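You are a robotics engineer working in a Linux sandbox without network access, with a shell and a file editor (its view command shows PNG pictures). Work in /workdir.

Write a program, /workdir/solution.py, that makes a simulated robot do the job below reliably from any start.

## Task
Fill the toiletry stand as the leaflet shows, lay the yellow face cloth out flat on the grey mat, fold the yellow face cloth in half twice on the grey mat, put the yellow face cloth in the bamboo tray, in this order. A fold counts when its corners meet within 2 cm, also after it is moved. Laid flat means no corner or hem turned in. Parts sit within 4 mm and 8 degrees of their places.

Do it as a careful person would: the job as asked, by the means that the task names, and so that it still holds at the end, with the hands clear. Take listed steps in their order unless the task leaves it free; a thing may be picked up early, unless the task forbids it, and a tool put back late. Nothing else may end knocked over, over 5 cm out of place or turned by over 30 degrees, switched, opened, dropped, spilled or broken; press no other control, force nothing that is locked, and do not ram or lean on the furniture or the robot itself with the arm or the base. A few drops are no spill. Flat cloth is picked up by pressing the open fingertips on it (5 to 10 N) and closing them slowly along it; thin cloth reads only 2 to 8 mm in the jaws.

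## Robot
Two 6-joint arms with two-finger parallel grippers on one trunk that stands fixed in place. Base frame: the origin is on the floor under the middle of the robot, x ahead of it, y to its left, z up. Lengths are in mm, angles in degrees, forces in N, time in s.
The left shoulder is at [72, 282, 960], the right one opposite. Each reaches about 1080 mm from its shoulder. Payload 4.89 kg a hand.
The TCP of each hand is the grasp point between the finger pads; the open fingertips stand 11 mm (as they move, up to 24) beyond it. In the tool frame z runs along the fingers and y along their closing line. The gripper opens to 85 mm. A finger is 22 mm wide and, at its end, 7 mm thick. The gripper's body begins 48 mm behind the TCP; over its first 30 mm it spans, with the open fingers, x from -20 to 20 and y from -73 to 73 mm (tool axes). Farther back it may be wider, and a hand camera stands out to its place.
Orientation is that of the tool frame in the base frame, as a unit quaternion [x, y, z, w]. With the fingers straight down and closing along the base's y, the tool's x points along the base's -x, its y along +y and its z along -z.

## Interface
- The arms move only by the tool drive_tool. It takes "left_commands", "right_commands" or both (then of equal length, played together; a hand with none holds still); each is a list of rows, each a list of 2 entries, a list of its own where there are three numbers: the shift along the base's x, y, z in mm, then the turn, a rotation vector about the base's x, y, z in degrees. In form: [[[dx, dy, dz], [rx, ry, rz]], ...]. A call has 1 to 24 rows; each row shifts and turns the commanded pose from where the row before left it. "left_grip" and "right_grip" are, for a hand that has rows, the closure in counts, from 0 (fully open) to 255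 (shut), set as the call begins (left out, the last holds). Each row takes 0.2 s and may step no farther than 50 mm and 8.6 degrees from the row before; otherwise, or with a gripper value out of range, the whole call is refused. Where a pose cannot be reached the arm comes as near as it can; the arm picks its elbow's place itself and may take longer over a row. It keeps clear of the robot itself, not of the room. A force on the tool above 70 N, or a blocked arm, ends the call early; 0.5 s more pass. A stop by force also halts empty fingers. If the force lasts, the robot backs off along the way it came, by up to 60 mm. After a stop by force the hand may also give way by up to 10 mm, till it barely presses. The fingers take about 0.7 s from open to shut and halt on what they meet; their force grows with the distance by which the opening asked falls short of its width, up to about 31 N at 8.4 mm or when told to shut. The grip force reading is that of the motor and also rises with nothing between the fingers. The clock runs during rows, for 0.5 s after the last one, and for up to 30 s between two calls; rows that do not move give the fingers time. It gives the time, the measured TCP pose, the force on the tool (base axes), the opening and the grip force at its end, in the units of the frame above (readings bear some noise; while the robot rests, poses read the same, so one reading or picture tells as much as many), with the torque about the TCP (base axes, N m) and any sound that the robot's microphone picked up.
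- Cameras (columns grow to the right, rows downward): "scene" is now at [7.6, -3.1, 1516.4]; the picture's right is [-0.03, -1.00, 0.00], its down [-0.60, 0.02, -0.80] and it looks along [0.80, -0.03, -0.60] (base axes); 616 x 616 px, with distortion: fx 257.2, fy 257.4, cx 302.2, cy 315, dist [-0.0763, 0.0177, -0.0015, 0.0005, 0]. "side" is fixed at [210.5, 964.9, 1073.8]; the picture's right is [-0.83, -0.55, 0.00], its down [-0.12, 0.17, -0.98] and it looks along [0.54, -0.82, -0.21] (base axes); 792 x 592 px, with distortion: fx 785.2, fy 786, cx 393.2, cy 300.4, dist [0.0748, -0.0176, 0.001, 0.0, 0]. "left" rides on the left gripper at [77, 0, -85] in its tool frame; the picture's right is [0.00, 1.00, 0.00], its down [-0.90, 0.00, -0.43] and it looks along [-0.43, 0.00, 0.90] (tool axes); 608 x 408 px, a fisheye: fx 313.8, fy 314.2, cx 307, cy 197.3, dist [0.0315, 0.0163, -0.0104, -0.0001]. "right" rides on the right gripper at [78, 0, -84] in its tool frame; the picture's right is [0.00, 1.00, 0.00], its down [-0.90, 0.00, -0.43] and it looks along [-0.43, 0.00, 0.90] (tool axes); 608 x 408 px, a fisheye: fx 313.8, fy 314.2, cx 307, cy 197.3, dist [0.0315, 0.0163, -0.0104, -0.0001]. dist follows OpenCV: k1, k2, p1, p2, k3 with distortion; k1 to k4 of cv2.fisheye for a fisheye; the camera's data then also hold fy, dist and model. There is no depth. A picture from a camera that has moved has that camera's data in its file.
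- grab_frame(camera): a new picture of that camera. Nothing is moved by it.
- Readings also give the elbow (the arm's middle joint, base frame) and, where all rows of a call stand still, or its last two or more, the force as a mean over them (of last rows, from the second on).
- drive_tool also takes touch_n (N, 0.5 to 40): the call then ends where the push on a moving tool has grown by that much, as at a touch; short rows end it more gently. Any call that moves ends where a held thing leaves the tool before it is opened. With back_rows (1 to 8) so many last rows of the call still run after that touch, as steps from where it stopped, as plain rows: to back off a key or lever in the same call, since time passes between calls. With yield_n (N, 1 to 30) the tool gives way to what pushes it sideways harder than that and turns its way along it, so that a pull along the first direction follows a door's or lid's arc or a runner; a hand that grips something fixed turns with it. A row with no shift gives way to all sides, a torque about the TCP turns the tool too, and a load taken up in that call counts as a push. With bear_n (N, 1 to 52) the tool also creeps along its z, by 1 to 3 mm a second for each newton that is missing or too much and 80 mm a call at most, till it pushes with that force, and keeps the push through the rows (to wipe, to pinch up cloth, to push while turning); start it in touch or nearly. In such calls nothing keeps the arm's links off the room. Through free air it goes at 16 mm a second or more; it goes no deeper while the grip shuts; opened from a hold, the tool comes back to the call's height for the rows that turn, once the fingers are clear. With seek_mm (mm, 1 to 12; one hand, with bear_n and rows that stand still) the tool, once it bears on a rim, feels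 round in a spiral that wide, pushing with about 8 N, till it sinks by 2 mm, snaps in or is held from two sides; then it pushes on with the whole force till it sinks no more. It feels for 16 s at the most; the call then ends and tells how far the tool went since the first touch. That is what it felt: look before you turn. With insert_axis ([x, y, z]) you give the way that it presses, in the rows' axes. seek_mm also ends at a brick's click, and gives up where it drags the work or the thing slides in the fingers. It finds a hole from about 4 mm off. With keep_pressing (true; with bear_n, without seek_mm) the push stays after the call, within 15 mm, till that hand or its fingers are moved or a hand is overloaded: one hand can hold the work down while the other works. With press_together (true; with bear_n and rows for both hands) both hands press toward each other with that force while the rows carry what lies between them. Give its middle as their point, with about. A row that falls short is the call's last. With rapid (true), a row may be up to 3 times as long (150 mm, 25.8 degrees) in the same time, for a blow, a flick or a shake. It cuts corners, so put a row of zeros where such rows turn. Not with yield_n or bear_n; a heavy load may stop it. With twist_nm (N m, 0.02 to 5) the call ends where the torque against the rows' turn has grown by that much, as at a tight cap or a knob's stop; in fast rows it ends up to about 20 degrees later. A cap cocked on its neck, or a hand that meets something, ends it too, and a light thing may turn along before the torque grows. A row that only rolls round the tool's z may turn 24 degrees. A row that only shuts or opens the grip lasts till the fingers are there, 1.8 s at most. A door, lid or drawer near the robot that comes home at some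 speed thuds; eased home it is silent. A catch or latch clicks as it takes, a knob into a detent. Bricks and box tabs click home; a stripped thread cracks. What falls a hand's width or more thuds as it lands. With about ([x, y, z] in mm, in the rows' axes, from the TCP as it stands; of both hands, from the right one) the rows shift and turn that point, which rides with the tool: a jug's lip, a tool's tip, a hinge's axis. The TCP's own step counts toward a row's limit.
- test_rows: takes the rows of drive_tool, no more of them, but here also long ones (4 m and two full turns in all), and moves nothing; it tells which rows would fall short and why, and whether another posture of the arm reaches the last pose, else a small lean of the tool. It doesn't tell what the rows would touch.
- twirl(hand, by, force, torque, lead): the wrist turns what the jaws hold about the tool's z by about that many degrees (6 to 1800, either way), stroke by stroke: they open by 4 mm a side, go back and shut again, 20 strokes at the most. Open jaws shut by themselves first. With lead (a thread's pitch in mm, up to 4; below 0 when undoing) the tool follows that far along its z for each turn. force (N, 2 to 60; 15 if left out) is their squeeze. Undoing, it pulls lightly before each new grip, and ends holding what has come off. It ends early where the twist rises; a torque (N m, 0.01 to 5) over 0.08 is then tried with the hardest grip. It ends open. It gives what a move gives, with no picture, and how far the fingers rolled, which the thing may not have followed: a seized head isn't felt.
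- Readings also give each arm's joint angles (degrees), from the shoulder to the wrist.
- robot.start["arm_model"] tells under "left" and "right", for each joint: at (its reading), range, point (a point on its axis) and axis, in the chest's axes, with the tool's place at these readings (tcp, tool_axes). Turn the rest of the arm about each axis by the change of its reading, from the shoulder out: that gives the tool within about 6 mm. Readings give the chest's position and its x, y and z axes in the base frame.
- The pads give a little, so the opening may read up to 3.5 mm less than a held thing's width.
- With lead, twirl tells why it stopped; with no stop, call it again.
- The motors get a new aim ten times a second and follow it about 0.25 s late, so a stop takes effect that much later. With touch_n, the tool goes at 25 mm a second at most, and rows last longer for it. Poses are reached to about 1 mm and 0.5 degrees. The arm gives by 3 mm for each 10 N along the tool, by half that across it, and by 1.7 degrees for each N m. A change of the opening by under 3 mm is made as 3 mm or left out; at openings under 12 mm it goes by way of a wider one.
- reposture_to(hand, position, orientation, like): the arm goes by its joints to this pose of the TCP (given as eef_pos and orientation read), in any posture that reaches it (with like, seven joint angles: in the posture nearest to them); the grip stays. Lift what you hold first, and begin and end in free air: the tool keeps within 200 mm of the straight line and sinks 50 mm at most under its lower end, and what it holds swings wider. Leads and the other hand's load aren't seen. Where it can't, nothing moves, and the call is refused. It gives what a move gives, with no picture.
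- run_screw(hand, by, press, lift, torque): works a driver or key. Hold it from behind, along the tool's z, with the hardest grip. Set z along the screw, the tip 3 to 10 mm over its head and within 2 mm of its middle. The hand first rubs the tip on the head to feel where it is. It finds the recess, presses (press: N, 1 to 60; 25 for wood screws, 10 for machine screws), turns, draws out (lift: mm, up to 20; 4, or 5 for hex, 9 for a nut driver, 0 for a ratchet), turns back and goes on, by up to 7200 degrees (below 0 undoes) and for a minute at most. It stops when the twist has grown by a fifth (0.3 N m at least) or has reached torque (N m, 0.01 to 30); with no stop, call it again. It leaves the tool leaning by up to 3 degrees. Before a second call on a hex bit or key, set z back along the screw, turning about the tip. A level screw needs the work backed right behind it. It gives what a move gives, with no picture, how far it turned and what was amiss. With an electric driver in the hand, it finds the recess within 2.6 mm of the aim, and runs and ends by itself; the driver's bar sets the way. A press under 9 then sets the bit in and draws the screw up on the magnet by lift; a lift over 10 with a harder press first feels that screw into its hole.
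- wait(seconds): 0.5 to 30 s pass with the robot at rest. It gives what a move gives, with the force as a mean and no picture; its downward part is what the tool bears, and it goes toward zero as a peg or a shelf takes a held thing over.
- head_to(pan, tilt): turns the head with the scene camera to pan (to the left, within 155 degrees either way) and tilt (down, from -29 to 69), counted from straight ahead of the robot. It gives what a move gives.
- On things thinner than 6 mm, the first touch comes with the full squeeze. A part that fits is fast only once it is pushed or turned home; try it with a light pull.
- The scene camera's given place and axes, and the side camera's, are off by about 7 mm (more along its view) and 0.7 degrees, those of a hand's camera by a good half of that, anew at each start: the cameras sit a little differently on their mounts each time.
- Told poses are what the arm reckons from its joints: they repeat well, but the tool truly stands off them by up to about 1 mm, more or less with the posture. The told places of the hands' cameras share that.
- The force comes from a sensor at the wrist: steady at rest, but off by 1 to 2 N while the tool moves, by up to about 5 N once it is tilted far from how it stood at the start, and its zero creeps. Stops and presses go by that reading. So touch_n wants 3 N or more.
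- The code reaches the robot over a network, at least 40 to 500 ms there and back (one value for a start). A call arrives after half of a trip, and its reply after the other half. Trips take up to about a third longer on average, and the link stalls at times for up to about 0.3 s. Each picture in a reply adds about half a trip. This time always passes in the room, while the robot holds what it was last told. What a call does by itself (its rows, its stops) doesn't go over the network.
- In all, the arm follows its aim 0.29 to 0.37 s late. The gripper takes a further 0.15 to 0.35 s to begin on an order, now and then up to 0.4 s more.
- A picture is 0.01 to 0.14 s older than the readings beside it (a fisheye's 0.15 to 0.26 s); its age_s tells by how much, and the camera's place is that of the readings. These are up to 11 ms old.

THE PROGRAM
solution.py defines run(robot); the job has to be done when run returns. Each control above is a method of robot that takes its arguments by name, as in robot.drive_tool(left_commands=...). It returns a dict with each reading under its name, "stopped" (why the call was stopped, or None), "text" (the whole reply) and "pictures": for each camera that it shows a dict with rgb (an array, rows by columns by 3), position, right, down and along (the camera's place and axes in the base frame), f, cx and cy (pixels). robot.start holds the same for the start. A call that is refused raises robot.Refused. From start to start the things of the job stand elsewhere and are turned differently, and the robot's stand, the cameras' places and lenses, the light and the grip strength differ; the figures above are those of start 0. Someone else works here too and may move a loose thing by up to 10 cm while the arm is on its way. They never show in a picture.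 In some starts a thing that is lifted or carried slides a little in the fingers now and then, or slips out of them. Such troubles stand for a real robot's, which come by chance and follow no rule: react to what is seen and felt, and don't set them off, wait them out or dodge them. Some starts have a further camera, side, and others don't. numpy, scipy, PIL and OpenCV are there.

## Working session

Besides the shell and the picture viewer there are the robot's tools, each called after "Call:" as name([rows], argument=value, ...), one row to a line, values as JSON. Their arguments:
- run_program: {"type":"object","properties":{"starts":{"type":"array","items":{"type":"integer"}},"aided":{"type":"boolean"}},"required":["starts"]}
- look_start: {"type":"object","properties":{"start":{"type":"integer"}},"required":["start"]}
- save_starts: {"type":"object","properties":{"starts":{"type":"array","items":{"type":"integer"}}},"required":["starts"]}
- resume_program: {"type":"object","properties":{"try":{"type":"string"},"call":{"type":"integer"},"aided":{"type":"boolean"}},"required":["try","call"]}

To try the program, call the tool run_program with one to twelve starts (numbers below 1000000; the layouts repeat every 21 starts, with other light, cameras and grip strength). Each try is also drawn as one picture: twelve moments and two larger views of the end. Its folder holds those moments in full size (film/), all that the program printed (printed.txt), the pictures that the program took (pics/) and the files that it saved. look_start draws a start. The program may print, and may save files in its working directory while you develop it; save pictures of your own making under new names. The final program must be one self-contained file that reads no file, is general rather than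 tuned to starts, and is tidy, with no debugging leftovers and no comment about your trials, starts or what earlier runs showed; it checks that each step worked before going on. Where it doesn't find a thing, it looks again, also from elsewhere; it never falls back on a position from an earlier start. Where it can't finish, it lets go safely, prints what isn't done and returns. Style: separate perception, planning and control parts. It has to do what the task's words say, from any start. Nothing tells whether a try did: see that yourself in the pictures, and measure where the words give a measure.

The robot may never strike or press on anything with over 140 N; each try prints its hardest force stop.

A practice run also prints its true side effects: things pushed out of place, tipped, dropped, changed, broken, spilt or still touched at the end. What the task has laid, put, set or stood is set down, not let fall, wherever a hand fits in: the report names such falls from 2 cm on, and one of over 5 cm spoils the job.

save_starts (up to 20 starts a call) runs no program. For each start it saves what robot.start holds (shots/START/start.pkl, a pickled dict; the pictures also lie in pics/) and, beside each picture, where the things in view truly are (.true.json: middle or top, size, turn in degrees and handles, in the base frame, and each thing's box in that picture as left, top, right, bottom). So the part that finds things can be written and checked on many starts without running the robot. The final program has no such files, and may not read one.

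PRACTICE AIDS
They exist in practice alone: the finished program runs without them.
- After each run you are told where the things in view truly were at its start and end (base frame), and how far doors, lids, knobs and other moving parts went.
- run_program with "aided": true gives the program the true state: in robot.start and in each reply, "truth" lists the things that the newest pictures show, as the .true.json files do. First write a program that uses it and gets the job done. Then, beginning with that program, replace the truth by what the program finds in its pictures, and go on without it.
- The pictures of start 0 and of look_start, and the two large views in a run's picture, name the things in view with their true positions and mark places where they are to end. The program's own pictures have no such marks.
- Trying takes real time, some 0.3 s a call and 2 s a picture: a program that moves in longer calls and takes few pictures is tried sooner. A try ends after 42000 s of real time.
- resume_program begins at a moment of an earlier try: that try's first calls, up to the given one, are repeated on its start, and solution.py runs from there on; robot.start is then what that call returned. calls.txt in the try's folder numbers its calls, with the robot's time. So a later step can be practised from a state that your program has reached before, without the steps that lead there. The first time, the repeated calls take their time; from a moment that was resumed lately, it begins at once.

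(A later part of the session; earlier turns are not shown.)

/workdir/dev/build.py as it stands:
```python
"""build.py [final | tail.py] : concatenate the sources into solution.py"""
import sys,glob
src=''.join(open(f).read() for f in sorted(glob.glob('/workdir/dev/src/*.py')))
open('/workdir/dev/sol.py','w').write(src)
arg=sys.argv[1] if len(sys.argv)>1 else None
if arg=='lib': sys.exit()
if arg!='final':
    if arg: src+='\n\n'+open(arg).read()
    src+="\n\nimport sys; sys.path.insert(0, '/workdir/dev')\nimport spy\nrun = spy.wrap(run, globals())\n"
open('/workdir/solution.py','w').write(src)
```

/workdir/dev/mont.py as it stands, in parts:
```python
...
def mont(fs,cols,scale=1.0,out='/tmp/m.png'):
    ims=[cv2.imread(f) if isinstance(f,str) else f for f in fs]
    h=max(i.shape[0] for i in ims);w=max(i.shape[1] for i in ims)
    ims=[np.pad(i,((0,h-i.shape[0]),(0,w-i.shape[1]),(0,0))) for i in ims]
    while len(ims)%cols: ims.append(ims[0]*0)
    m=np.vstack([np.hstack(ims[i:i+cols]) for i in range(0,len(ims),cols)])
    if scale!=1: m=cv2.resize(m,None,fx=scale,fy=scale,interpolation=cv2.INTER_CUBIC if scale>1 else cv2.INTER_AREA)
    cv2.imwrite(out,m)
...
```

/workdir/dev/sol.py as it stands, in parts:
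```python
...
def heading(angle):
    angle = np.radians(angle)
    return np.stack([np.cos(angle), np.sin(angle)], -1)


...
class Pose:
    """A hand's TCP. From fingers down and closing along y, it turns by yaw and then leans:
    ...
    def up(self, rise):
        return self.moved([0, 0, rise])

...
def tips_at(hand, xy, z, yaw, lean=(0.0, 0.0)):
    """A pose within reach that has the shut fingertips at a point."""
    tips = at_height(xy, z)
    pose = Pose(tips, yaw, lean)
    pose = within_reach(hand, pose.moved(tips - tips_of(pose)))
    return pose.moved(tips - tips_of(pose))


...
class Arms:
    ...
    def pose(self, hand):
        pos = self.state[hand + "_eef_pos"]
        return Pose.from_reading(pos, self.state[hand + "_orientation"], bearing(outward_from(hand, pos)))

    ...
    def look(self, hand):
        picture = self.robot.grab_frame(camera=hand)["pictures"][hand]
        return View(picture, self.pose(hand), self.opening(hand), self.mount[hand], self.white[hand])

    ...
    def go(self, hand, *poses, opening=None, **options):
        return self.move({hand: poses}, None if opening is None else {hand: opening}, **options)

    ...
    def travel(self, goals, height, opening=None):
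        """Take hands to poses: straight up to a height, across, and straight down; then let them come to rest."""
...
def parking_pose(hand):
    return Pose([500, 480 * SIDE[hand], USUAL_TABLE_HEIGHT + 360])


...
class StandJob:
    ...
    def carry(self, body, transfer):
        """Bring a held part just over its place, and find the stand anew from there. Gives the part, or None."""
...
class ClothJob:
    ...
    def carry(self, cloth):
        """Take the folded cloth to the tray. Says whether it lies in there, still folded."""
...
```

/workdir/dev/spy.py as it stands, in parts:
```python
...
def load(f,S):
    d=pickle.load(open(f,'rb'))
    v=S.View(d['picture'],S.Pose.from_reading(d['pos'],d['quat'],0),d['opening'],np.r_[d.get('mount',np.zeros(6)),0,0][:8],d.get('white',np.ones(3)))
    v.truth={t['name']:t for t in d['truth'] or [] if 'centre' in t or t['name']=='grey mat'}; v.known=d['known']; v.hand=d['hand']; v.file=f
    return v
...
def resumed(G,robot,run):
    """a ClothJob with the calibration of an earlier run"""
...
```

```bash
cd /workdir/runs; for s in 0 3 5 10 13 20; do echo == $s; grep -E "^      C|judge|Trouble" 027_start$s/log.txt | cut -c1-150; done
```

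```text
== 0
      C [[1059, -271, 743], [1026, -414, 743], [986, -458, 743], [886, -264, 748]] 0.35 791
   > judge_flat False
      C [[1059, -271, 743], [1026, -414, 743], [986, -458, 743], [886, -264, 742]] 0.35 791
      C [[1059, -271, 743], [1026, -414, 743], [986, -458, 743], [884, -278, 742]] 0.34 791
      C [[1059, -271, 743], [1026, -414, 743], [985, -458, 743], [882, -282, 742]] 0.34 791
      C [[1059, -271, 743], [1026, -414, 743], [985, -458, 743], [881, -283, 752]] 0.34 791
      C [[744, 12, 915], [836, 135, 779], [803, 8, 883], [796, 42, 1125]] 0.18 1145
      C [[770, 58, 911], [788, 182, 771], [829, 93, 883], [784, 105, 1124]] 0.16 1140
      C [[699, -21, 746], [850, 99, 754], [763, -69, 746], [694, -233, 795]] 0.45 812
      C [[697, -30, 746], [849, 98, 756], [763, -69, 746], [694, -233, 795]] 0.42 812
      C [[692, -37, 746], [847, 98, 757], [762, -68, 746], [694, -233, 795]] 0.42 812
      C [[691, -35, 746], [846, 98, 758], [762, -68, 746], [694, -233, 795]] 0.42 812
      C [[852, 78, 1026], [877, 169, 950], [915, -92, 854], [898, -186, 1087]] 0.22 1104
      C [[861, 78, 1025], [881, 163, 946], [914, -92, 856], [899, -189, 1086]] 0.22 1103
      C [[642, 114, 746], [739, 176, 747], [839, -93, 747], [665, -144, 769]] 0.63 786
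      C [[641, 112, 746], [739, 176, 747], [839, -93, 747], [615, -151, 746]] 0.71 780
   > judge_flat False
      C [[640, 112, 746], [750, 175, 748], [827, -97, 745], [615, -151, 746]] 0.71 775
      C [[640, 112, 746], [753, 178, 748], [823, -98, 745], [615, -151, 746]] 0.71 773
      C [[640, 112, 746], [759, 178, 748], [822, -99, 755], [615, -151, 746]] 0.71 773
      C [[619, 174, 874], [634, 129, 983], [585, -142, 1035], [587, -84, 787]] 0.2 1050
      C [[614, 172, 872], [634, 128, 983], [585, -145, 1035], [584, -85, 787]] 0.2 1050
      C [[731, 190, 746], [904, 127, 747], [899, -146, 757], [651, -84, 746]] 0.77 776
      C [[731, 190, 746], [898, 129, 746], [925, -143, 746], [651, -84, 746]] 0.78 775
      C [[731, 190, 746], [900, 128, 746], [925, -143, 746], [651, -84, 746]] 0.79 773
   > judge_flat False
      C [[731, 190, 744], [900, 128, 746], [925, -143, 746], [651, -84, 745]] 0.79 773
      C [[745, 186, 744], [899, 128, 746], [922, -143, 746], [659, -84, 745]] 0.76 776
      C [[750, 185, 744], [899, 128, 746], [920, -143, 746], [667, -83, 745]] 0.74 777
      C [[751, 185, 753], [899, 128, 746], [919, -143, 746], [669, -84, 754]] 0.73 778
      C [[581, 142, 1032], [568, 139, 785], [575, -146, 781], [579, -138, 1033]] 0.09 1049
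      C [[581, 144, 1032], [611, 139, 787], [596, -146, 781], [579, -140, 1032]] 0.11 1049
      C [[895, 144, 754], [651, 139, 746], [651, -148, 746], [893, -140, 756]] 0.9 772
      C [[910, 129, 784], [651, 139, 746], [651, -148, 746], [909, -134, 783]] 0.98 784
      C [[936, 141, 751], [651, 139, 746], [651, -148, 746], [938, -144, 753]] 1.0 753
   > judge_flat True
      C [[922, 135, 767], [660, 140, 746], [663, -148, 746], [926, -138, 768]] 0.97 768
      C [[919, 136, 767], [662, 139, 746], [665, -149, 746], [921, -134, 774]] 0.95 774
      C [[919, 133, 780], [667, 139, 746], [668, -149, 746], [921, -134, 784]] 0.96 784
      C [[676, 121, 776], [667, 139, 746], [669, -149, 746], [681, -147, 777]] 0.51 777
      C [[666, 119, 779], [663, 140, 746], [664, -148, 746], [675, -151, 772]] 0.52 779
      C [[655, 125, 752], [662, 139, 746], [663, -147, 746], [669, -156, 751]] 0.52 766
   > judge_folded True
      C [[660, 135, 765], [670, 141, 751], [663, -143, 746], [668, -146, 752]] 0.51 771
      C [[662, 134, 776], [677, 141, 756], [662, -138, 746], [668, -142, 752]] 0.49 777
      C [[661, 132, 788], [677, 142, 770], [662, -134, 746], [667, -138, 752]] 0.49 788
      C [[666, -130, 787], [684, -110, 791], [662, -134, 746], [667, -138, 752]] 0.25 811
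      C [[664, -139, 777], [668, -129, 779], [662, -134, 746], [667, -138, 752]] 0.26 790
      C [[662, -145, 758], [665, -133, 766], [662, -134, 746], [667, -138, 752]] 0.28 781
   > judge_folded True
      C [[662, -145, 753], [665, -133, 765], [662, -134, 746], [667, -138, 750]] 0.28 781
      C [[663, -144, 747], [665, -133, 765], [662, -134, 745], [668, -138, 747]] 0.28 781
      C [[663, -143, 744], [665, -133, 764], [662, -134, 745], [668, -138, 746]] 0.27 781
      C [[679, -129, 746], [670, -129, 774], [673, -123, 745], [681, -125, 748]] 0.26 777
      C [[686, -122, 750], [678, -121, 779], [675, -120, 745], [686, -121, 750]] 0.24 779
      C [[683, -124, 758], [675, -123, 788], [658, -137, 746], [684, -122, 758]] 0.25 788
      C [[761, -48, 955], [758, -41, 985], [660, -83, 761], [762, -47, 954]] 0.18 985
      C [[745, -311, 839], [736, -307, 872], [677, -317, 749], [746, -309, 839]] 0.23 872
      C [[699, -358, 757], [682, -358, 789], [663, -324, 749], [700, -356, 758]] 0.26 789
      C [[691, -367, 751], [673, -369, 784], [663, -325, 749], [694, -362, 750]] 0.27 787
      C [[670, -384, 749], [667, -374, 762], [663, -325, 749], [680, -373, 749]] 0.28 787
   > judge_folded True
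    raise Trouble("the cloth does not stay folded")
<run_path>.Trouble: the cloth does not stay folded
== 3
      C [[1036, -285, 743], [993, -421, 745], [951, -462, 743], [859, -260, 748]] 0.36 790
   > judge_flat False
      C [[1036, -285, 743], [993, -421, 745], [951, -462, 743], [859, -260, 743]] 0.36 790
      C [[1036, -285, 743], [993, -421, 745], [951, -462, 743], [859, -259, 741]] 0.36 790
      C [[1037, -285, 743], [993, -421, 745], [951, -463, 743], [858, -273, 741]] 0.35 789
      C [[1037, -285, 743], [993, -421, 745], [951, -463, 743], [857, -279, 741]] 0.34 789
      C [[1037, -285, 743], [993, -421, 745], [951, -463, 743], [856, -280, 751]] 0.34 789
      C [[725, 40, 912], [840, 129, 778], [786, 23, 881], [791, 42, 1125]] 0.17 1145
      C [[749, 67, 907], [790, 204, 771], [823, 75, 884], [783, 104, 1123]] 0.17 1139
      C [[674, 4, 746], [842, 103, 747], [762, -76, 746], [693, -234, 795]] 0.45 811
      C [[674, 4, 744], [842, 103, 748], [762, -76, 746], [693, -234, 795]] 0.45 811
      C [[668, 9, 744], [842, 101, 750], [762, -76, 746], [693, -234, 795]] 0.44 811
      C [[664, 10, 746], [842, 101, 752], [762, -76, 746], [693, -234, 795]] 0.45 810
      C [[894, 70, 1069], [860, 149, 914], [901, -120, 840], [897, -182, 1084]] 0.17 1100
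      C [[895, 76, 1069], [879, 150, 905], [913, -123, 851], [897, -189, 1085]] 0.18 1101
      C [[655, 124, 751], [790, 156, 749], [842, -125, 747], [663, -144, 769]] 0.66 786
      C [[659, 133, 746], [790, 156, 749], [842, -125, 747], [596, -123, 743]] 0.73 776
   > judge_flat False
      C [[659, 133, 746], [790, 156, 746], [842, -125, 745], [596, -123, 743]] 0.72 776
      C [[659, 133, 746], [775, 153, 746], [828, -127, 745], [596, -123, 743]] 0.69 773
      C [[659, 133, 746], [772, 153, 746], [823, -128, 745], [596, -123, 743]] 0.67 776
      C [[659, 133, 746], [773, 153, 757], [823, -128, 755], [596, -123, 743]] 0.67 777
      C [[589, 145, 787], [585, 143, 1037], [584, -144, 1035], [592, -141, 787]] 0.11 1054
      C [[593, 144, 788], [585, 144, 1037], [584, -145, 1035], [584, -141, 787]] 0.09 1054
      C [[645, 146, 746], [899, 143, 759], [898, -145, 757], [645, -142, 746]] 0.93 776
      C [[645, 146, 746], [929, 142, 747], [928, -141, 748], [645, -142, 746]] 1.0 754
   > judge_flat True
      C [[645, 146, 746], [929, 142, 745], [928, -141, 745], [645, -142, 746]] 1.0 753
      C [[656, 146, 746], [915, 142, 745], [913, -140, 745], [655, -142, 746]] 0.96 761
      C [[660, 147, 746], [910, 142, 745], [910, -140, 745], [659, -141, 746]] 0.94 764
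      C [[660, 147, 746], [909, 142, 755], [908, -140, 755], [659, -141, 746]] 0.94 774
      C [[661, 147, 746], [685, 136, 755], [689, -148, 754], [660, -142, 746]] 0.48 774
      C [[658, 147, 745], [687, 132, 767], [695, -142, 761], [654, -140, 746]] 0.5 773
      C [[657, 147, 746], [642, 135, 761], [648, -147, 754], [653, -140, 746]] 0.51 763
   > judge_folded True
      C [[662, 140, 746], [643, 131, 779], [647, -138, 753], [652, -135, 746]] 0.49 779
      C [[662, 137, 748], [646, 113, 786], [646, -133, 753], [651, -131, 746]] 0.49 786
      C [[662, 140, 757], [646, 114, 795], [645, -129, 753], [651, -127, 746]] 0.48 795
      C [[667, -84, 775], [653, -134, 780], [646, -129, 752], [651, -127, 746]] 0.25 804
      C [[664, -89, 781], [651, -136, 777], [645, -129, 752], [651, -127, 746]] 0.26 790
      C [[660, -127, 766], [649, -142, 754], [645, -129, 751], [651, -127, 746]] 0.28 784
   > judge_folded True
      C [[661, -126, 765], [649, -142, 754], [645, -129, 751], [651, -127, 746]] 0.28 784
      C [[663, -125, 765], [650, -142, 755], [646, -129, 751], [651, -127, 746]] 0.28 784
      C [[662, -126, 770], [661, -130, 758], [652, -121, 756], [656, -122, 748]] 0.27 782
      C [[668, -120, 772], [667, -123, 762], [658, -115, 760], [662, -116, 750]] 0.24 781
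      C [[664, -123, 779], [664, -125, 769], [656, -117, 767], [659, -118, 758]] 0.25 781
      C [[739, -40, 977], [737, -44, 966], [729, -36, 965], [730, -39, 955]] 0.14 977
      C [[748, -301, 872], [747, -304, 861], [738, -296, 860], [741, -298, 849]] 0.17 872
      C [[696, -363, 782], [698, -364, 770], [689, -356, 768], [694, -356, 758]] 0.26 782
      C [[690, -372, 782], [689, -375, 764], [679, -369, 770], [685, -363, 759]] 0.27 782
      C [[686, -377, 772], [682, -390, 757], [674, -378, 756], [675, -369, 750]] 0.28 773
   > judge_folded True
== 5
      C [[1084, -278, 743], [1029, -418, 743], [979, -457, 743], [920, -240, 747]] 0.36 790
   > judge_flat False
      C [[1084, -278, 743], [1029, -418, 743], [979, -457, 743], [920, -239, 743]] 0.36 790
      C [[1088, -275, 743], [1029, -418, 743], [978, -457, 744], [921, -248, 741]] 0.36 788
      C [[1088, -275, 743], [1029, -418, 743], [968, -458, 749], [920, -251, 741]] 0.36 788
      C [[1088, -274, 743], [1029, -418, 743], [960, -456, 744], [919, -253, 745]] 0.36 788
      C [[745, -21, 914], [855, 66, 778], [816, -61, 892], [794, -4, 1118]] 0.17 1143
      C [[771, 27, 902], [782, 134, 769], [854, 7, 900], [772, 55, 1115]] 0.17 1138
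      C [[697, -90, 746], [848, 39, 759], [808, -101, 746], [681, -286, 788]] 0.47 807
      C [[695, -89, 746], [844, 40, 763], [808, -101, 746], [681, -285, 788]] 0.46 807
      C [[693, -87, 746], [843, 40, 764], [808, -101, 746], [681, -286, 788]] 0.46 807
      C [[692, -85, 746], [841, 41, 766], [808, -101, 746], [681, -285, 788]] 0.46 807
      C [[892, 5, 1034], [883, 107, 950], [900, -157, 856], [887, -233, 1077]] 0.23 1100
      C [[897, 12, 1035], [879, 110, 949], [900, -159, 866], [887, -240, 1077]] 0.2 1100
      C [[668, 52, 746], [765, 121, 747], [821, -159, 746], [652, -196, 762]] 0.62 785
      C [[668, 52, 746], [765, 121, 747], [821, -159, 746], [648, -193, 746]] 0.63 778
   > judge_flat False
      C [[668, 53, 746], [750, 118, 746], [806, -161, 745], [649, -194, 746]] 0.63 781
      C [[668, 53, 746], [748, 118, 746], [803, -161, 745], [649, -194, 746]] 0.62 779
      C [[668, 53, 746], [748, 118, 757], [803, -161, 755], [649, -194, 746]] 0.61 779
      C [[598, 94, 786], [584, 92, 1036], [583, -194, 1035], [586, -189, 784]] 0.11 1052
      C [[584, 92, 785], [584, 94, 1036], [583, -196, 1035], [575, -191, 784]] 0.08 1052
      C [[647, 95, 746], [899, 95, 758], [899, -195, 757], [646, -192, 746]] 0.94 774
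      C [[647, 95, 746], [928, 93, 748], [929, -191, 747], [646, -192, 746]] 1.0 755
   > judge_flat True
      C [[647, 95, 746], [928, 93, 745], [929, -191, 744], [646, -192, 746]] 1.0 754
      C [[658, 96, 746], [912, 93, 745], [915, -191, 744], [657, -191, 746]] 0.96 762
      C [[660, 97, 746], [909, 93, 746], [911, -191, 744], [659, -191, 746]] 0.94 763
      C [[660, 97, 746], [908, 93, 756], [907, -191, 753], [659, -191, 746]] 0.93 774
      C [[663, 96, 746], [686, 84, 755], [690, -202, 753], [658, -191, 747]] 0.48 770
      C [[658, 97, 746], [687, 74, 769], [694, -196, 762], [654, -190, 746]] 0.49 777
      C [[657, 97, 746], [644, 82, 763], [651, -199, 755], [654, -189, 747]] 0.51 765
   > judge_folded True
      C [[662, 88, 746], [646, 77, 782], [648, -189, 754], [652, -182, 747]] 0.48 782
      C [[661, 85, 746], [651, 60, 787], [647, -184, 753], [651, -178, 747]] 0.47 787
      C [[659, 86, 756], [651, 59, 796], [647, -181, 753], [651, -176, 747]] 0.48 796
      C [[668, -133, 768], [657, -183, 775], [647, -182, 752], [651, -176, 746]] 0.27 811
      C [[665, -139, 780], [655, -184, 776], [647, -182, 752], [651, -176, 746]] 0.29 787
      C [[662, -178, 766], [652, -189, 752], [646, -182, 751], [651, -176, 746]] 0.29 784
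   > judge_folded True
      C [[664, -176, 766], [652, -188, 754], [647, -181, 752], [651, -176, 746]] 0.29 784
      C [[661, -174, 772], [662, -179, 757], [655, -172, 758], [657, -171, 749]] 0.27 782
      C [[665, -167, 775], [668, -172, 761], [661, -166, 762], [663, -164, 752]] 0.24 782
      C [[663, -169, 782], [666, -174, 768], [659, -167, 769], [661, -166, 759]] 0.25 782
      C [[741, -88, 979], [742, -94, 965], [735, -88, 966], [735, -88, 956]] 0.13 979
      C [[748, -378, 894], [751, -384, 880], [743, -377, 880], [744, -378, 870]] 0.15 894
      C [[683, -454, 785], [689, -456, 770], [682, -450, 770], [684, -448, 761]] 0.26 785
      C [[678, -464, 791], [680, -470, 769], [671, -463, 769], [675, -458, 754]] 0.26 791
      C [[674, -470, 779], [668, -485, 756], [658, -478, 754], [659, -465, 749]] 0.28 779
   > judge_folded True
== 10
      C [[1074, -199, 743], [1060, -339, 743], [1027, -392, 743], [892, -208, 748]] 0.35 802
   > judge_flat False
      C [[1074, -199, 743], [1060, -339, 743], [1027, -392, 743], [892, -207, 744]] 0.35 803
      C [[1074, -199, 743], [1060, -339, 743], [1027, -392, 743], [893, -206, 742]] 0.35 803
      C [[1074, -199, 743], [1060, -339, 743], [1026, -394, 745], [892, -220, 742]] 0.34 803
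      C [[1074, -199, 743], [1060, -339, 743], [1023, -395, 748], [891, -224, 742]] 0.34 803
      C [[1074, -199, 743], [1060, -339, 743], [1025, -395, 747], [890, -225, 751]] 0.35 803
      C [[795, 66, 910], [781, 222, 776], [828, 58, 892], [792, 115, 1124]] 0.18 1142
      C [[789, 114, 903], [755, 263, 769], [845, 107, 892], [781, 159, 1121]] 0.18 1138
      C [[729, 29, 746], [719, 198, 746], [797, 39, 746], [690, -180, 794]] 0.52 811
      C [[728, 30, 746], [717, 196, 746], [797, 39, 746], [690, -180, 794]] 0.51 811
      C [[727, 31, 746], [712, 195, 746], [797, 39, 746], [690, -180, 794]] 0.5 811
      C [[727, 31, 746], [708, 195, 746], [797, 39, 746], [690, -180, 794]] 0.5 811
      C [[890, 93, 965], [916, 223, 1022], [873, -5, 878], [893, -152, 1082]] 0.19 1099
      C [[714, 113, 746], [696, 251, 743], [818, -1, 746], [659, -106, 769]] 0.53 788
      C [[714, 113, 746], [696, 251, 743], [818, -1, 746], [567, -97, 746]] 0.6 779
   > judge_flat False
      C [[714, 113, 746], [685, 245, 745], [806, -7, 745], [573, -100, 743]] 0.61 771
      C [[714, 113, 746], [682, 244, 745], [803, -8, 745], [575, -99, 739]] 0.6 771
      C [[714, 113, 746], [682, 244, 756], [800, -9, 755], [575, -99, 739]] 0.59 771
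      C [[582, 176, 788], [584, 189, 1035], [584, -90, 1035], [583, -99, 783]] 0.11 1050
      C [[569, 178, 788], [584, 194, 1035], [585, -96, 1035], [601, -96, 783]] 0.08 1050
      C [[648, 192, 755], [899, 194, 757], [898, -95, 756], [643, -94, 746]] 0.94 772
      C [[648, 192, 754], [926, 194, 746], [929, -91, 746], [643, -94, 746]] 1.0 755
   > judge_flat True
      C [[656, 192, 752], [913, 194, 745], [915, -91, 744], [655, -94, 746]] 0.98 761
      C [[660, 192, 753], [908, 194, 746], [909, -90, 745], [658, -95, 746]] 0.95 763
      C [[660, 192, 753], [907, 194, 755], [908, -91, 754], [658, -95, 746]] 0.95 773
      C [[662, 192, 752], [684, 183, 755], [690, -99, 752], [658, -95, 746]] 0.5 775
      C [[658, 193, 745], [686, 180, 767], [694, -95, 759], [654, -94, 746]] 0.5 773
      C [[657, 193, 748], [644, 180, 764], [650, -99, 755], [652, -93, 746]] 0.51 764
   > judge_folded True
      C [[661, 186, 746], [644, 178, 780], [648, -90, 755], [651, -88, 746]] 0.5 780
      C [[663, 183, 748], [646, 161, 786], [647, -87, 755], [650, -85, 746]] 0.49 786
      C [[662, 185, 758], [647, 159, 796], [647, -83, 755], [650, -81, 746]] 0.49 796
      C [[669, -36, 774], [657, -87, 777], [647, -83, 752], [650, -81, 746]] 0.27 801
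      C [[664, -46, 785], [654, -90, 775], [646, -84, 752], [650, -81, 746]] 0.27 788
      C [[661, -80, 765], [651, -94, 753], [646, -84, 751], [650, -81, 746]] 0.28 783
   > judge_folded True
      C [[663, -78, 765], [651, -94, 755], [646, -84, 752], [650, -81, 746]] 0.28 783
      C [[662, -79, 770], [662, -83, 757], [654, -75, 757], [656, -75, 748]] 0.26 779
      C [[669, -72, 772], [669, -76, 760], [661, -69, 760], [663, -69, 750]] 0.25 779
      C [[666, -75, 779], [666, -78, 768], [658, -71, 768], [660, -71, 758]] 0.24 780
      C [[741, 9, 977], [739, 3, 965], [731, 11, 965], [732, 9, 955]] 0.14 977
      C [[726, -243, 862], [726, -247, 850], [719, -238, 851], [720, -239, 839]] 0.19 862
      C [[671, -290, 782], [673, -291, 770], [666, -283, 770], [670, -282, 759]] 0.25 782
      C [[666, -294, 785], [662, -301, 766], [653, -293, 769], [664, -290, 761]] 0.27 785
      C [[660, -298, 783], [652, -310, 770], [649, -296, 769], [662, -291, 761]] 0.27 783
   > judge_folded True
== 13
      C [[1043, -212, 743], [1039, -354, 743], [1006, -409, 743], [867, -231, 748]] 0.36 794
   > judge_flat False
      C [[1043, -212, 743], [1039, -354, 743], [1006, -409, 743], [867, -231, 745]] 0.36 794
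      C [[1043, -212, 743], [1039, -354, 743], [1006, -409, 743], [867, -231, 742]] 0.36 794
      C [[1043, -212, 743], [1039, -354, 743], [1005, -410, 745], [868, -245, 742]] 0.34 794
      C [[1043, -212, 743], [1039, -354, 743], [1003, -411, 746], [868, -248, 742]] 0.34 794
      C [[1043, -212, 743], [1039, -354, 743], [1004, -410, 746], [867, -250, 753]] 0.34 794
      C [[748, 83, 906], [808, 224, 780], [805, 96, 878], [790, 112, 1123]] 0.17 1142
      C [[741, 130, 901], [794, 260, 774], [831, 157, 881], [782, 157, 1122]] 0.17 1138
      C [[697, 3, 746], [839, 146, 746], [760, 36, 745], [692, -180, 794]] 0.49 810
      C [[696, 5, 746], [837, 144, 746], [760, 36, 745], [691, -180, 794]] 0.46 810
      C [[694, 8, 746], [832, 147, 746], [760, 36, 745], [691, -180, 794]] 0.46 810
      C [[691, 13, 746], [829, 149, 746], [760, 36, 746], [691, -180, 794]] 0.47 810
      C [[878, 112, 1019], [872, 220, 971], [877, -32, 859], [897, -132, 1084]] 0.22 1100
      C [[883, 116, 1019], [873, 216, 967], [905, -32, 861], [897, -136, 1084]] 0.23 1100
      C [[671, 149, 746], [745, 226, 746], [846, -34, 746], [662, -90, 769]] 0.7 785
      C [[671, 149, 746], [745, 226, 746], [846, -34, 746], [644, -98, 746]] 0.76 773
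   > judge_flat False
      C [[671, 149, 746], [742, 222, 745], [834, -37, 745], [642, -97, 746]] 0.74 776
      C [[671, 149, 746], [747, 221, 744], [828, -38, 745], [642, -97, 746]] 0.71 777
      C [[672, 150, 746], [748, 221, 753], [827, -39, 754], [622, -90, 746]] 0.73 779
      C [[584, 202, 805], [584, 176, 1032], [584, -95, 1034], [576, -82, 783]] 0.11 1058
      C [[671, 211, 746], [899, 177, 754], [899, -95, 755], [645, -76, 746]] 0.91 780
      C [[671, 211, 746], [916, 184, 752], [924, -95, 746], [645, -76, 746]] 0.97 778
      C [[671, 211, 746], [944, 186, 746], [924, -95, 746], [645, -76, 746]] 0.99 757
   > judge_flat True
      C [[671, 211, 746], [948, 185, 745], [924, -95, 746], [645, -76, 746]] 0.99 756
      C [[679, 212, 746], [935, 185, 744], [910, -93, 746], [656, -75, 746]] 0.96 762
      C [[686, 213, 746], [930, 186, 744], [907, -93, 746], [659, -74, 746]] 0.93 764
      C [[689, 214, 746], [934, 179, 745], [906, -93, 755], [659, -73, 746]] 0.92 774
      C [[689, 214, 746], [722, 181, 755], [685, -87, 755], [659, -73, 746]] 0.47 771
      C [[686, 215, 746], [718, 173, 757], [660, -75, 787], [655, -71, 745]] 0.5 787
      C [[685, 215, 746], [666, 197, 765], [645, -82, 757], [655, -71, 746]] 0.52 765
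   > judge_folded True
      C [[689, 205, 746], [666, 199, 777], [644, -70, 757], [654, -64, 746]] 0.5 779
      C [[689, 202, 748], [667, 189, 783], [642, -65, 757], [653, -60, 746]] 0.48 783
      C [[688, 204, 758], [667, 184, 793], [642, -63, 757], [653, -59, 746]] 0.49 793
      C [[668, -20, 773], [649, -64, 776], [641, -63, 754], [653, -59, 746]] 0.27 803
      C [[665, -26, 782], [648, -67, 771], [641, -63, 757], [653, -59, 746]] 0.27 793
      C [[660, -62, 767], [642, -69, 754], [641, -63, 750], [653, -59, 746]] 0.28 789
   > judge_folded True
      C [[660, -62, 767], [643, -69, 751], [641, -63, 748], [653, -59, 746]] 0.28 789
      C [[662, -61, 765], [643, -69, 754], [641, -63, 750], [653, -59, 746]] 0.28 789
      C [[665, -60, 774], [657, -58, 757], [654, -52, 753], [658, -56, 748]] 0.26 787
      C [[669, -56, 777], [664, -52, 761], [661, -47, 757], [665, -50, 752]] 0.24 787
      C [[666, -58, 784], [661, -54, 768], [658, -48, 764], [662, -51, 759]] 0.24 786
      C [[754, 14, 980], [746, 16, 966], [742, 21, 962], [745, 17, 956]] 0.13 980
      C [[730, -253, 865], [724, -250, 850], [721, -245, 846], [725, -248, 840]] 0.19 865
      C [[681, -306, 784], [678, -300, 768], [675, -294, 765], [680, -296, 759]] 0.25 784
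      C [[676, -311, 785], [667, -314, 771], [663, -309, 769], [668, -306, 758]] 0.26 785
      C [[670, -317, 775], [659, -327, 758], [656, -321, 754], [660, -311, 749]] 0.27 775
   > judge_folded True
== 20
      C [[1092, -291, 743], [1073, -434, 743], [1035, -485, 743], [912, -300, 748]] 0.34 792
   > judge_flat False
      C [[1092, -291, 743], [1073, -434, 743], [1035, -485, 743], [912, -299, 744]] 0.34 792
      C [[1092, -291, 743], [1073, -434, 743], [1035, -485, 743], [912, -299, 742]] 0.34 792
      C [[1092, -291, 743], [1073, -434, 743], [1035, -485, 743], [912, -313, 742]] 0.33 792
      C [[1092, -291, 743], [1073, -434, 743], [1035, -485, 743], [911, -317, 742]] 0.33 792
      C [[1092, -291, 743], [1073, -434, 743], [1035, -485, 743], [910, -317, 751]] 0.33 792
      C [[754, -64, 905], [802, 70, 775], [798, -79, 882], [794, -33, 1126]] 0.18 1141
      C [[739, -35, 903], [795, 85, 770], [810, -27, 880], [781, 5, 1124]] 0.18 1139
      C [[693, -132, 746], [820, 11, 760], [797, -113, 746], [690, -331, 794]] 0.48 810
      C [[691, -129, 746], [817, 9, 752], [797, -113, 746], [690, -331, 794]] 0.48 810
      C [[688, -127, 746], [816, 7, 746], [797, -113, 746], [690, -331, 794]] 0.47 810
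      C [[893, -39, 1031], [887, 54, 956], [929, -195, 849], [896, -286, 1084]] 0.25 1100
      C [[893, -38, 1031], [890, 58, 957], [909, -195, 848], [896, -287, 1084]] 0.22 1100
      C [[664, 1, 746], [768, 77, 746], [850, -196, 746], [660, -243, 768]] 0.7 786
      C [[663, 1, 748], [768, 77, 746], [850, -196, 746], [641, -248, 746]] 0.74 783
      C [[663, 2, 746], [768, 77, 746], [850, -196, 746], [639, -247, 746]] 0.75 778
   > judge_flat False
      C [[662, 1, 746], [755, 73, 746], [835, -200, 745], [639, -247, 746]] 0.71 778
      C [[662, 1, 746], [752, 72, 746], [832, -201, 745], [639, -247, 746]] 0.7 777
      C [[662, 1, 746], [753, 73, 756], [832, -201, 755], [639, -247, 746]] 0.69 777
      C [[596, 41, 784], [584, 39, 1036], [584, -245, 1035], [606, -244, 787]] 0.11 1052
      C [[611, 38, 786], [584, 41, 1036], [584, -246, 1035], [598, -244, 785]] 0.11 1051
      C [[644, 45, 746], [898, 41, 757], [898, -245, 756], [644, -244, 746]] 0.92 773
      C [[644, 45, 746], [925, 40, 746], [926, -243, 746], [644, -244, 746]] 0.99 756
   > judge_flat True
      C [[654, 46, 746], [911, 39, 745], [912, -243, 745], [654, -244, 746]] 0.95 763
      C [[659, 45, 746], [908, 38, 746], [908, -242, 745], [658, -244, 746]] 0.93 765
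      C [[661, 46, 746], [906, 39, 756], [907, -242, 756], [658, -244, 746]] 0.92 774
      C [[663, 45, 746], [682, 35, 757], [687, -255, 754], [658, -243, 746]] 0.49 771
      C [[660, 45, 746], [683, 26, 769], [692, -247, 763], [656, -243, 745]] 0.49 777
      C [[659, 45, 746], [645, 30, 766], [647, -252, 753], [656, -242, 746]] 0.53 766
   > judge_folded True
      C [[665, 34, 746], [643, 32, 779], [643, -239, 753], [653, -235, 746]] 0.5 779
      C [[667, 35, 747], [643, 30, 782], [642, -235, 753], [652, -232, 746]] 0.49 782
      C [[666, 37, 757], [642, 25, 794], [641, -232, 753], [651, -229, 746]] 0.49 794
      C [[674, -184, 768], [652, -235, 779], [641, -232, 752], [651, -229, 746]] 0.25 813
      C [[667, -190, 782], [651, -238, 778], [641, -232, 752], [651, -229, 746]] 0.26 795
      C [[663, -236, 766], [648, -245, 749], [641, -232, 750], [651, -229, 746]] 0.27 789
   > judge_folded True
      C [[665, -234, 765], [648, -245, 753], [641, -232, 753], [651, -229, 746]] 0.27 789
      C [[661, -233, 771], [658, -235, 757], [647, -226, 759], [653, -228, 748]] 0.26 786
      C [[664, -227, 775], [664, -230, 761], [654, -220, 763], [659, -222, 752]] 0.24 785
      C [[661, -227, 783], [662, -230, 769], [651, -221, 771], [657, -223, 759]] 0.24 785
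      C [[739, -146, 979], [738, -151, 965], [728, -141, 968], [731, -145, 956]] 0.14 979
      C [[734, -401, 874], [734, -404, 860], [725, -393, 862], [729, -397, 850]] 0.17 874
      C [[670, -451, 784], [673, -452, 770], [664, -441, 771], [671, -443, 760]] 0.25 784
      C [[668, -457, 781], [662, -461, 766], [654, -449, 763], [669, -449, 753]] 0.27 782
      C [[662, -464, 771], [653, -470, 758], [649, -452, 753], [668, -451, 751]] 0.27 782
   > judge_folded True
```

```bash
cd /workdir/runs; tail -62 027_start3/log.txt | cut -c1-230; ls 027_start3 027_start3/film | tr '\n' ' '
```

```text
      C [[661, 147, 746], [685, 136, 755], [689, -148, 754], [660, -142, 746]] 0.48 774
[89] release t=240 L[671.9 120.  775.8] y89 l[30  1] F[ 1 -2  2] w24.4 g0 R[ 675.8 -133.8  775.7] y89 l[30  1] F[1 2 2] w25.1 g0
      C [[658, 147, 745], [687, 132, 767], [695, -142, 761], [654, -140, 746]] 0.5 773
[90] release t=242 L[641.8 119.2 894.6] y89 l[30  1] F[ 0 -2  0] w24.4 g0 R[ 645.9 -135.8  895.3] y89 l[30  1] F[ 0  1 -1] w25.1 g0
      C [[657, 147, 746], [642, 135, 761], [648, -147, 754], [653, -140, 746]] 0.51 763
[91] locate_cloth t=247 L[ 675.    10.2 1119.2] y0 l[6 0] F[-1 -1  0] w85.1 g0 R[ 583.9 -429.3 1042.5] y-0 l[0 0] F[ 0  0 -1] w85.1 g0
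[92] look left locate_cloth
   > find_cloth Cloth([146.3 293.4] b9.9 w8.4 whole=True [[788, 147], [642, 145], [648, -149], [794, -146]])
   > judge_folded True
   > plan_second_fold (Pinch({left:Pose([693.6 130.5 776.9] y1 l[ 0. -9.])}, 50, 16.00), {left:(Pose([693.8 118.1 796. ] y1 l[ 0. -6.]), Pose([694.5  82.  836.1] y1 l[-0.  0.]), Pose([695.8  10.7 870.8] y1 l[-0. 10.]), Pose([697.2
[93] pinch t=252 L[694.4 130.2 822. ] y1 l[ 0 -9] F[0 0 0] w50.5 g0
[94] pinch t=255 L[693.4 130.1 777.7] y1 l[ 0 -9] F[0 0 0] w50.5 g0 touch_n=7.0
[95] pinch t=256 L[693.6 128.4 769.2] y1 l[ 0 -9] F[0 0 0] w50.5 g0 bear_n=7.0
[96] pinch t=258 L[693.5 129.  767.8] y1 l[ 0 -9] F[-3  1  8] w50.8 g2 bear_n=7.0
[97] pinch t=260 L[693.8 126.7 770.1] y1 l[  0 -10] F[ 0 -5  9] w17.2 g3 bear_n=7.0
      C [[662, 140, 746], [643, 131, 779], [647, -138, 753], [652, -135, 746]] 0.49 779
[98] pinch t=262 L[693.6 126.  770.7] y1 l[ 0 -9] F[ 0 -5  9] w6.9 g20
      C [[662, 137, 748], [646, 113, 786], [646, -133, 753], [651, -131, 746]] 0.49 786
[99] pinch t=264 L[693.5 128.5 780.4] y1 l[ 0 -9] F[-1  0  0] w6.9 g19
      C [[662, 140, 757], [646, 114, 795], [645, -129, 753], [651, -127, 746]] 0.48 795
[100] lead t=268 L[ 697.1 -109.   784.9] y1 l[ 0 30] F[-1 -1  1] w6.9 g19
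      C [[667, -84, 775], [653, -134, 780], [646, -129, 752], [651, -127, 746]] 0.25 804
[101] release t=270 L[ 697.2 -108.7  784.2] y1 l[ 0 30] F[-1  0  0] w30.0 g0
      C [[664, -89, 781], [651, -136, 777], [645, -129, 752], [651, -127, 746]] 0.26 790
[102] release t=272 L[ 696.8 -138.6  904.5] y1 l[ 6 24] F[-1  0 -1] w30.0 g0
      C [[660, -127, 766], [649, -142, 754], [645, -129, 751], [651, -127, 746]] 0.28 784
[103] locate_cloth t=276 L[ 674.5    9.4 1118.4] y0 l[6 0] F[-1  0  0] w84.8 g0 R[ 584.9 -429.4 1043.5] y0 l[0 0] F[-1  0 -1] w85.1 g0
[104] look left locate_cloth
   > find_cloth Cloth([144.4 148.4] b7.4 w5.4 whole=True [[786, 12], [647, 12], [645, -143], [794, -129]])
   > judge_folded True
[105] locate_tray t=280 L[ 584.9  430.9 1043.2] y-0 l[0 0] F[0 0 0] w84.8 g0 R[ 724.4 -329.2 1103.2] y-0 l[0 0] F[0 1 0] w85.1 g0
[106] look right locate_tray
   > find_tray Rect([ 733.3 -318.5], 6.30, [195. 195.], 766.13)
   > plan_carry (Pinch({right:Pose([ 659.4 -127.4  782.5] y-42 l[ 9. 10.])}, 58.00, 26), {right:(Pose([ 679.2 -105.6  850.6] y-42 l[0. 0.]), Pose([721.9 -58.6 922.2] y-42 l[0. 0.]), Pose([738.  -40.9 980.1] y-42 l[0. 0.]))}, {righ
[107] pinch t=285 R[ 659.8 -127.7  827.4] y-42 l[ 9 10] F[1 0 0] w58.4 g0
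[108] pinch t=288 R[ 659.9 -127.8  782.5] y-42 l[10 10] F[0 1 0] w58.4 g0 touch_n=7.0
[109] pinch t=289 R[ 661.3 -126.1  774.8] y-42 l[10 10] F[0 1 0] w58.4 g0 bear_n=7.0
      C [[661, -126, 765], [649, -142, 754], [645, -129, 751], [651, -127, 746]] 0.28 784
[110] pinch t=291 R[ 662.3 -125.3  770.1] y-42 l[10 10] F[-1 -1  5] w58.4 g0 bear_n=7.0
      C [[663, -125, 765], [650, -142, 755], [646, -129, 751], [651, -127, 746]] 0.28 784
[111] pinch t=293 R[ 664.5 -123.3  773.1] y-42 l[10 11] F[4 4 9] w27.1 g5 bear_n=7.0
      C [[662, -126, 770], [661, -130, 758], [652, -121, 756], [656, -122, 748]] 0.27 782
[112] pinch t=295 R[ 665.1 -122.5  774.9] y-42 l[11 11] F[ 4  6 15] w8.2 g30
      C [[668, -120, 772], [667, -123, 762], [658, -115, 760], [662, -116, 750]] 0.24 781
[113] pinch t=297 R[ 662.5 -125.   782.1] y-42 l[10 11] F[0 1 0] w7.3 g27
      C [[664, -123, 779], [664, -125, 769], [656, -117, 767], [659, -118, 758]] 0.25 781
[114] lead t=301 R[737.8 -41.2 979.5] y-42 l[0 0] F[ 0  0 -2] w7.3 g26
      C [[739, -40, 977], [737, -44, 966], [729, -36, 965], [730, -39, 955]] 0.14 977
[115] lead t=307 R[ 746.1 -302.4  874.4] y-39 l[5 7] F[0 0 0] w7.3 g26
      C [[748, -301, 872], [747, -304, 861], [738, -296, 860], [741, -298, 849]] 0.17 872
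[116] lead t=310 R[ 694.6 -365.9  782.8] y-39 l[16 20] F[1 2 2] w7.3 g26
      C [[696, -363, 782], [698, -364, 770], [689, -356, 768], [694, -356, 758]] 0.26 782
[117] release t=312 R[ 694.8 -365.9  781.7] y-39 l[16 20] F[0 0 0] w39.9 g0
      C [[690, -372, 782], [689, -375, 764], [679, -369, 770], [685, -363, 759]] 0.27 782
[118] release t=314 R[ 679.3 -385.8  902.1] y-39 l[16 20] F[ 0  0 -1] w39.9 g0
      C [[686, -377, 772], [682, -390, 757], [674, -378, 756], [675, -369, 750]] 0.28 773
[119] carry t=318 L[ 585.   430.3 1043.5] y-0 l[0 0] F[-1  0  0] w84.8 g0 R[ 683.1 -318.5  951.6] y0 l[0 0] F[ 0  0 -2] w85.1 g0
[120] look right carry
   > find_cloth Cloth([145.2 144.7] b7.7 w7.0 whole=True [[796, -231], [659, -238], [675, -393], [825, -361]])
   > judge_folded True
DONE
END
027_start3: calls.txt film film.png log.txt pics printed.txt solution.py v003__locate_mat.pkl v005__look_round_mat.pkl v007__look_round_mat.pkl v009__look_round_mat.pkl v011__look_round_mat.pkl v013__look_round_mat.pkl v015__look_round_mat.pkl v019__look_round_mat.pkl v021__look_round_mat.pkl v023__look_round_mat.pkl v025__look_round_mat.pkl v027__look_round_mat.pkl v029__look_round_mat.pkl v033_search.pkl v035_locate_tray.pkl v037_locate_cloth.pkl v039_locate_cloth.pkl v052_unfurl.pkl v066_locate_cloth.pkl v080_locate_cloth.pkl v092_locate_cloth.pkl v104_locate_cloth.pkl v106_locate_tray.pkl v120_carry.pkl  027_start3/film: 00_0s.png 01_23s.png 02_42s.png 03_63s.png 04_84s.png 05_107s.png 06_131s.png 07_159s.png 08_188s.png 09_231s.png 10_276s.png 11_318s.png 
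```

```bash
cd /workdir/dev; cat mont.py; python3 - <<'EOF'
import cv2,glob,pickle,numpy as np
from mont import mont
ims=[]
for s in (0,3,5,10,13,20):
    f=sorted(glob.glob(f'/workdir/runs/027_start{s}/v*carry.pkl'))[-1]
    d=pickle.load(open(f,'rb')); im=cv2.cvtColor(d['picture']['rgb'],cv2.COLOR_RGB2BGR)[0:340,110:500].copy(); cv2.putText(im,str(s),(5,20),0,.7,(0,0,255),2); ims.append(im)
mont(ims,3,1.3)
EOF
```

```text
import sys,cv2,numpy as np
def mont(fs,cols,scale=1.0,out='/tmp/m.png'):
    ims=[cv2.imread(f) if isinstance(f,str) else f for f in fs]
    h=max(i.shape[0] for i in ims);w=max(i.shape[1] for i in ims)
    ims=[np.pad(i,((0,h-i.shape[0]),(0,w-i.shape[1]),(0,0))) for i in ims]
    while len(ims)%cols: ims.append(ims[0]*0)
    m=np.vstack([np.hstack(ims[i:i+cols]) for i in range(0,len(ims),cols)])
    if scale!=1: m=cv2.resize(m,None,fx=scale,fy=scale,interpolation=cv2.INTER_CUBIC if scale>1 else cv2.INTER_AREA)
    cv2.imwrite(out,m)
if __name__=='__main__':
    mont(sys.argv[3:],int(sys.argv[1]),float(sys.argv[2]))
```

View /tmp/m.png

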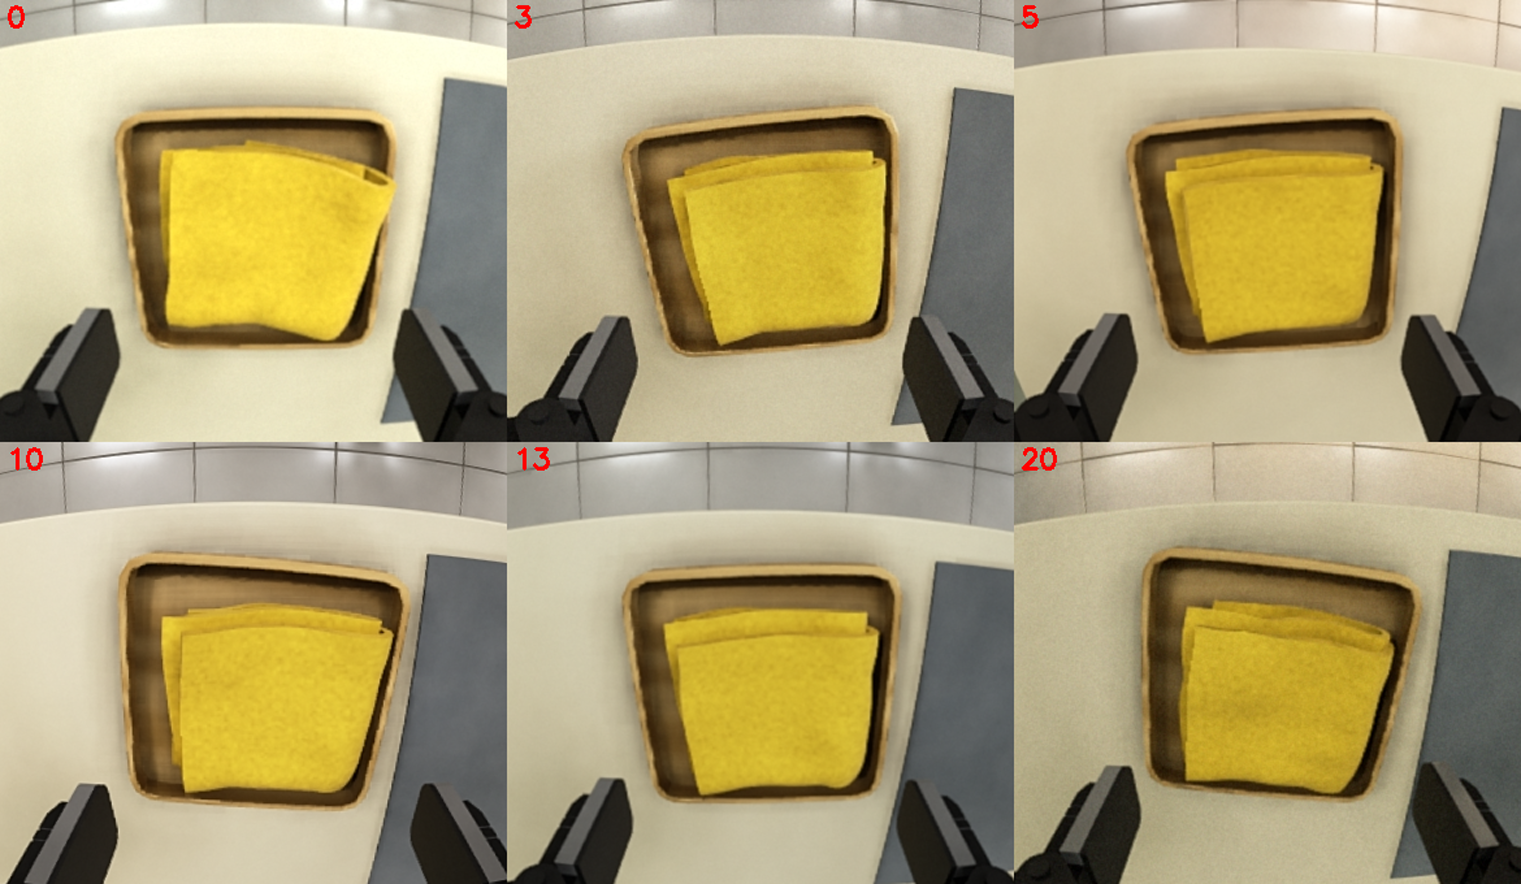

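View /workdir/runs/027_start5/film.png

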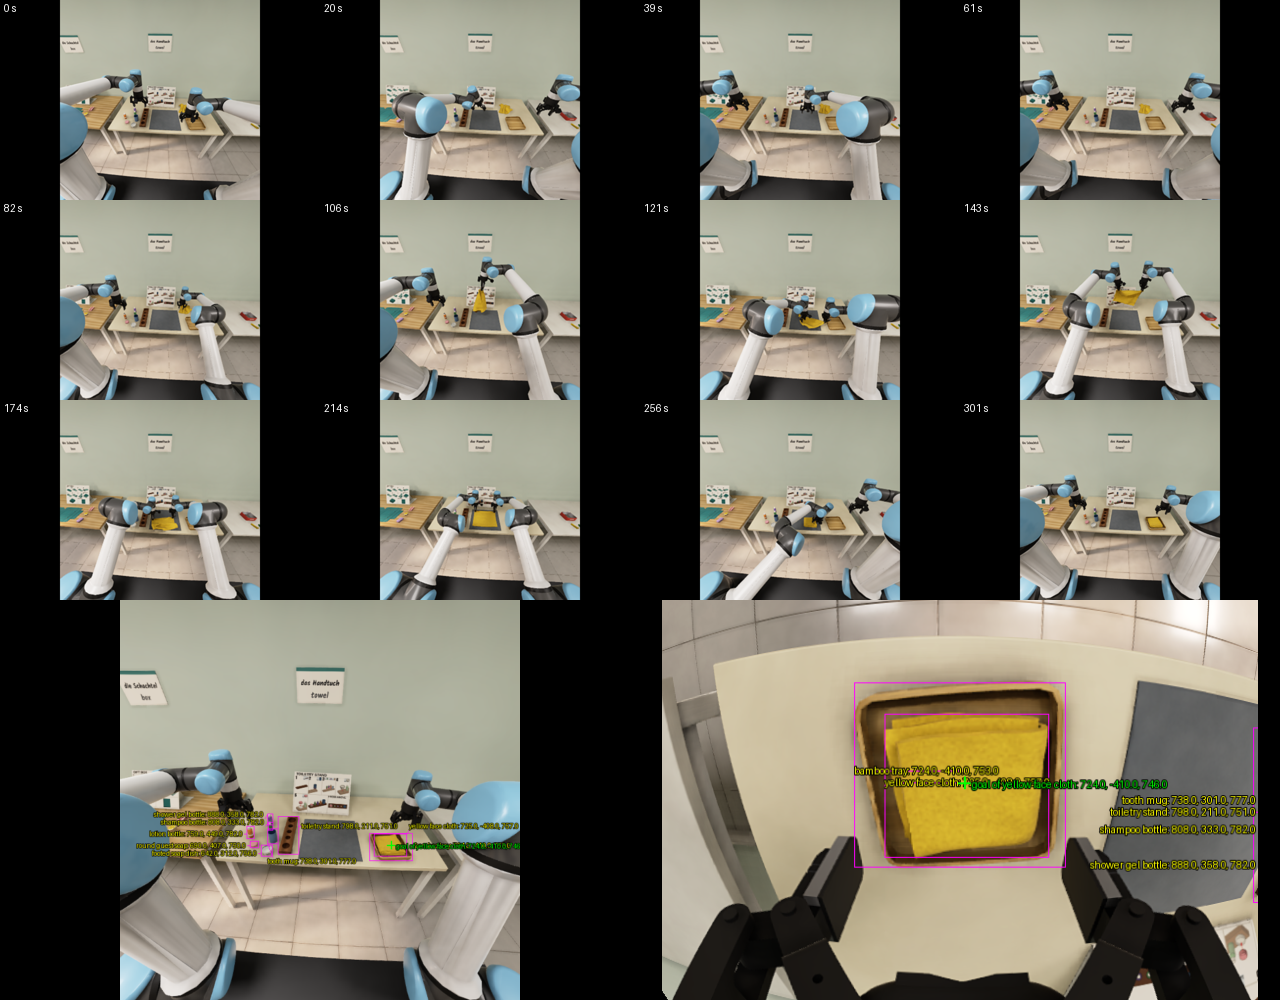

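```bash
cd /workdir/dev; cat > tail_x.py <<'EOF'
def run(robot):
    j=spy.resumed(globals(),robot,'027_start3'); a=j.arms; m=j.mat
    c=np.array([650.,-128.,755.])
    def side_looks():
        for b,off in ((0,[-70,50]),(90,[40,-70])):
            # camera leads: fingers point along bearing b, leaning 62 deg, camera on top
            d=heading(b)
            p=Pose([c[0]+off[0],c[1]+off[1],800],b+(180 if b==0 else -180)*0,55*d)
            a.travel({'right':p},900,85); a.look('right')
    def pat(xy,f=5):
        p=tips_at('right',xy,m.z+30,0)
        a.travel({'right':p.up(20)},880,0); a.go('right',p.up(-30),step=5,touch_n=f); a.go('right',a.pose('right').up(60))
    a.travel({'left':parking_pose('left')},900)
    side_looks()
    pat([668,-120]); 
    side_looks()
    pat([668,-5],10); pat([720,-5],10); pat([775,-5],10); pat([780,-120],10); pat([668,-120])
    side_looks()
EOF
python3 build.py tail_x.py; sed -n 100,108p ../runs/027_start3/calls.txt | cut -c1-150
```

```text
100 268.2 s drive_tool
101 269.9 s drive_tool
102 272.4 s drive_tool
103 275.5 s drive_tool
104 275.9 s grab_frame
105 280.1 s drive_tool
106 280.5 s grab_frame
107 284.8 s drive_tool
108 287.6 s drive_tool
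```

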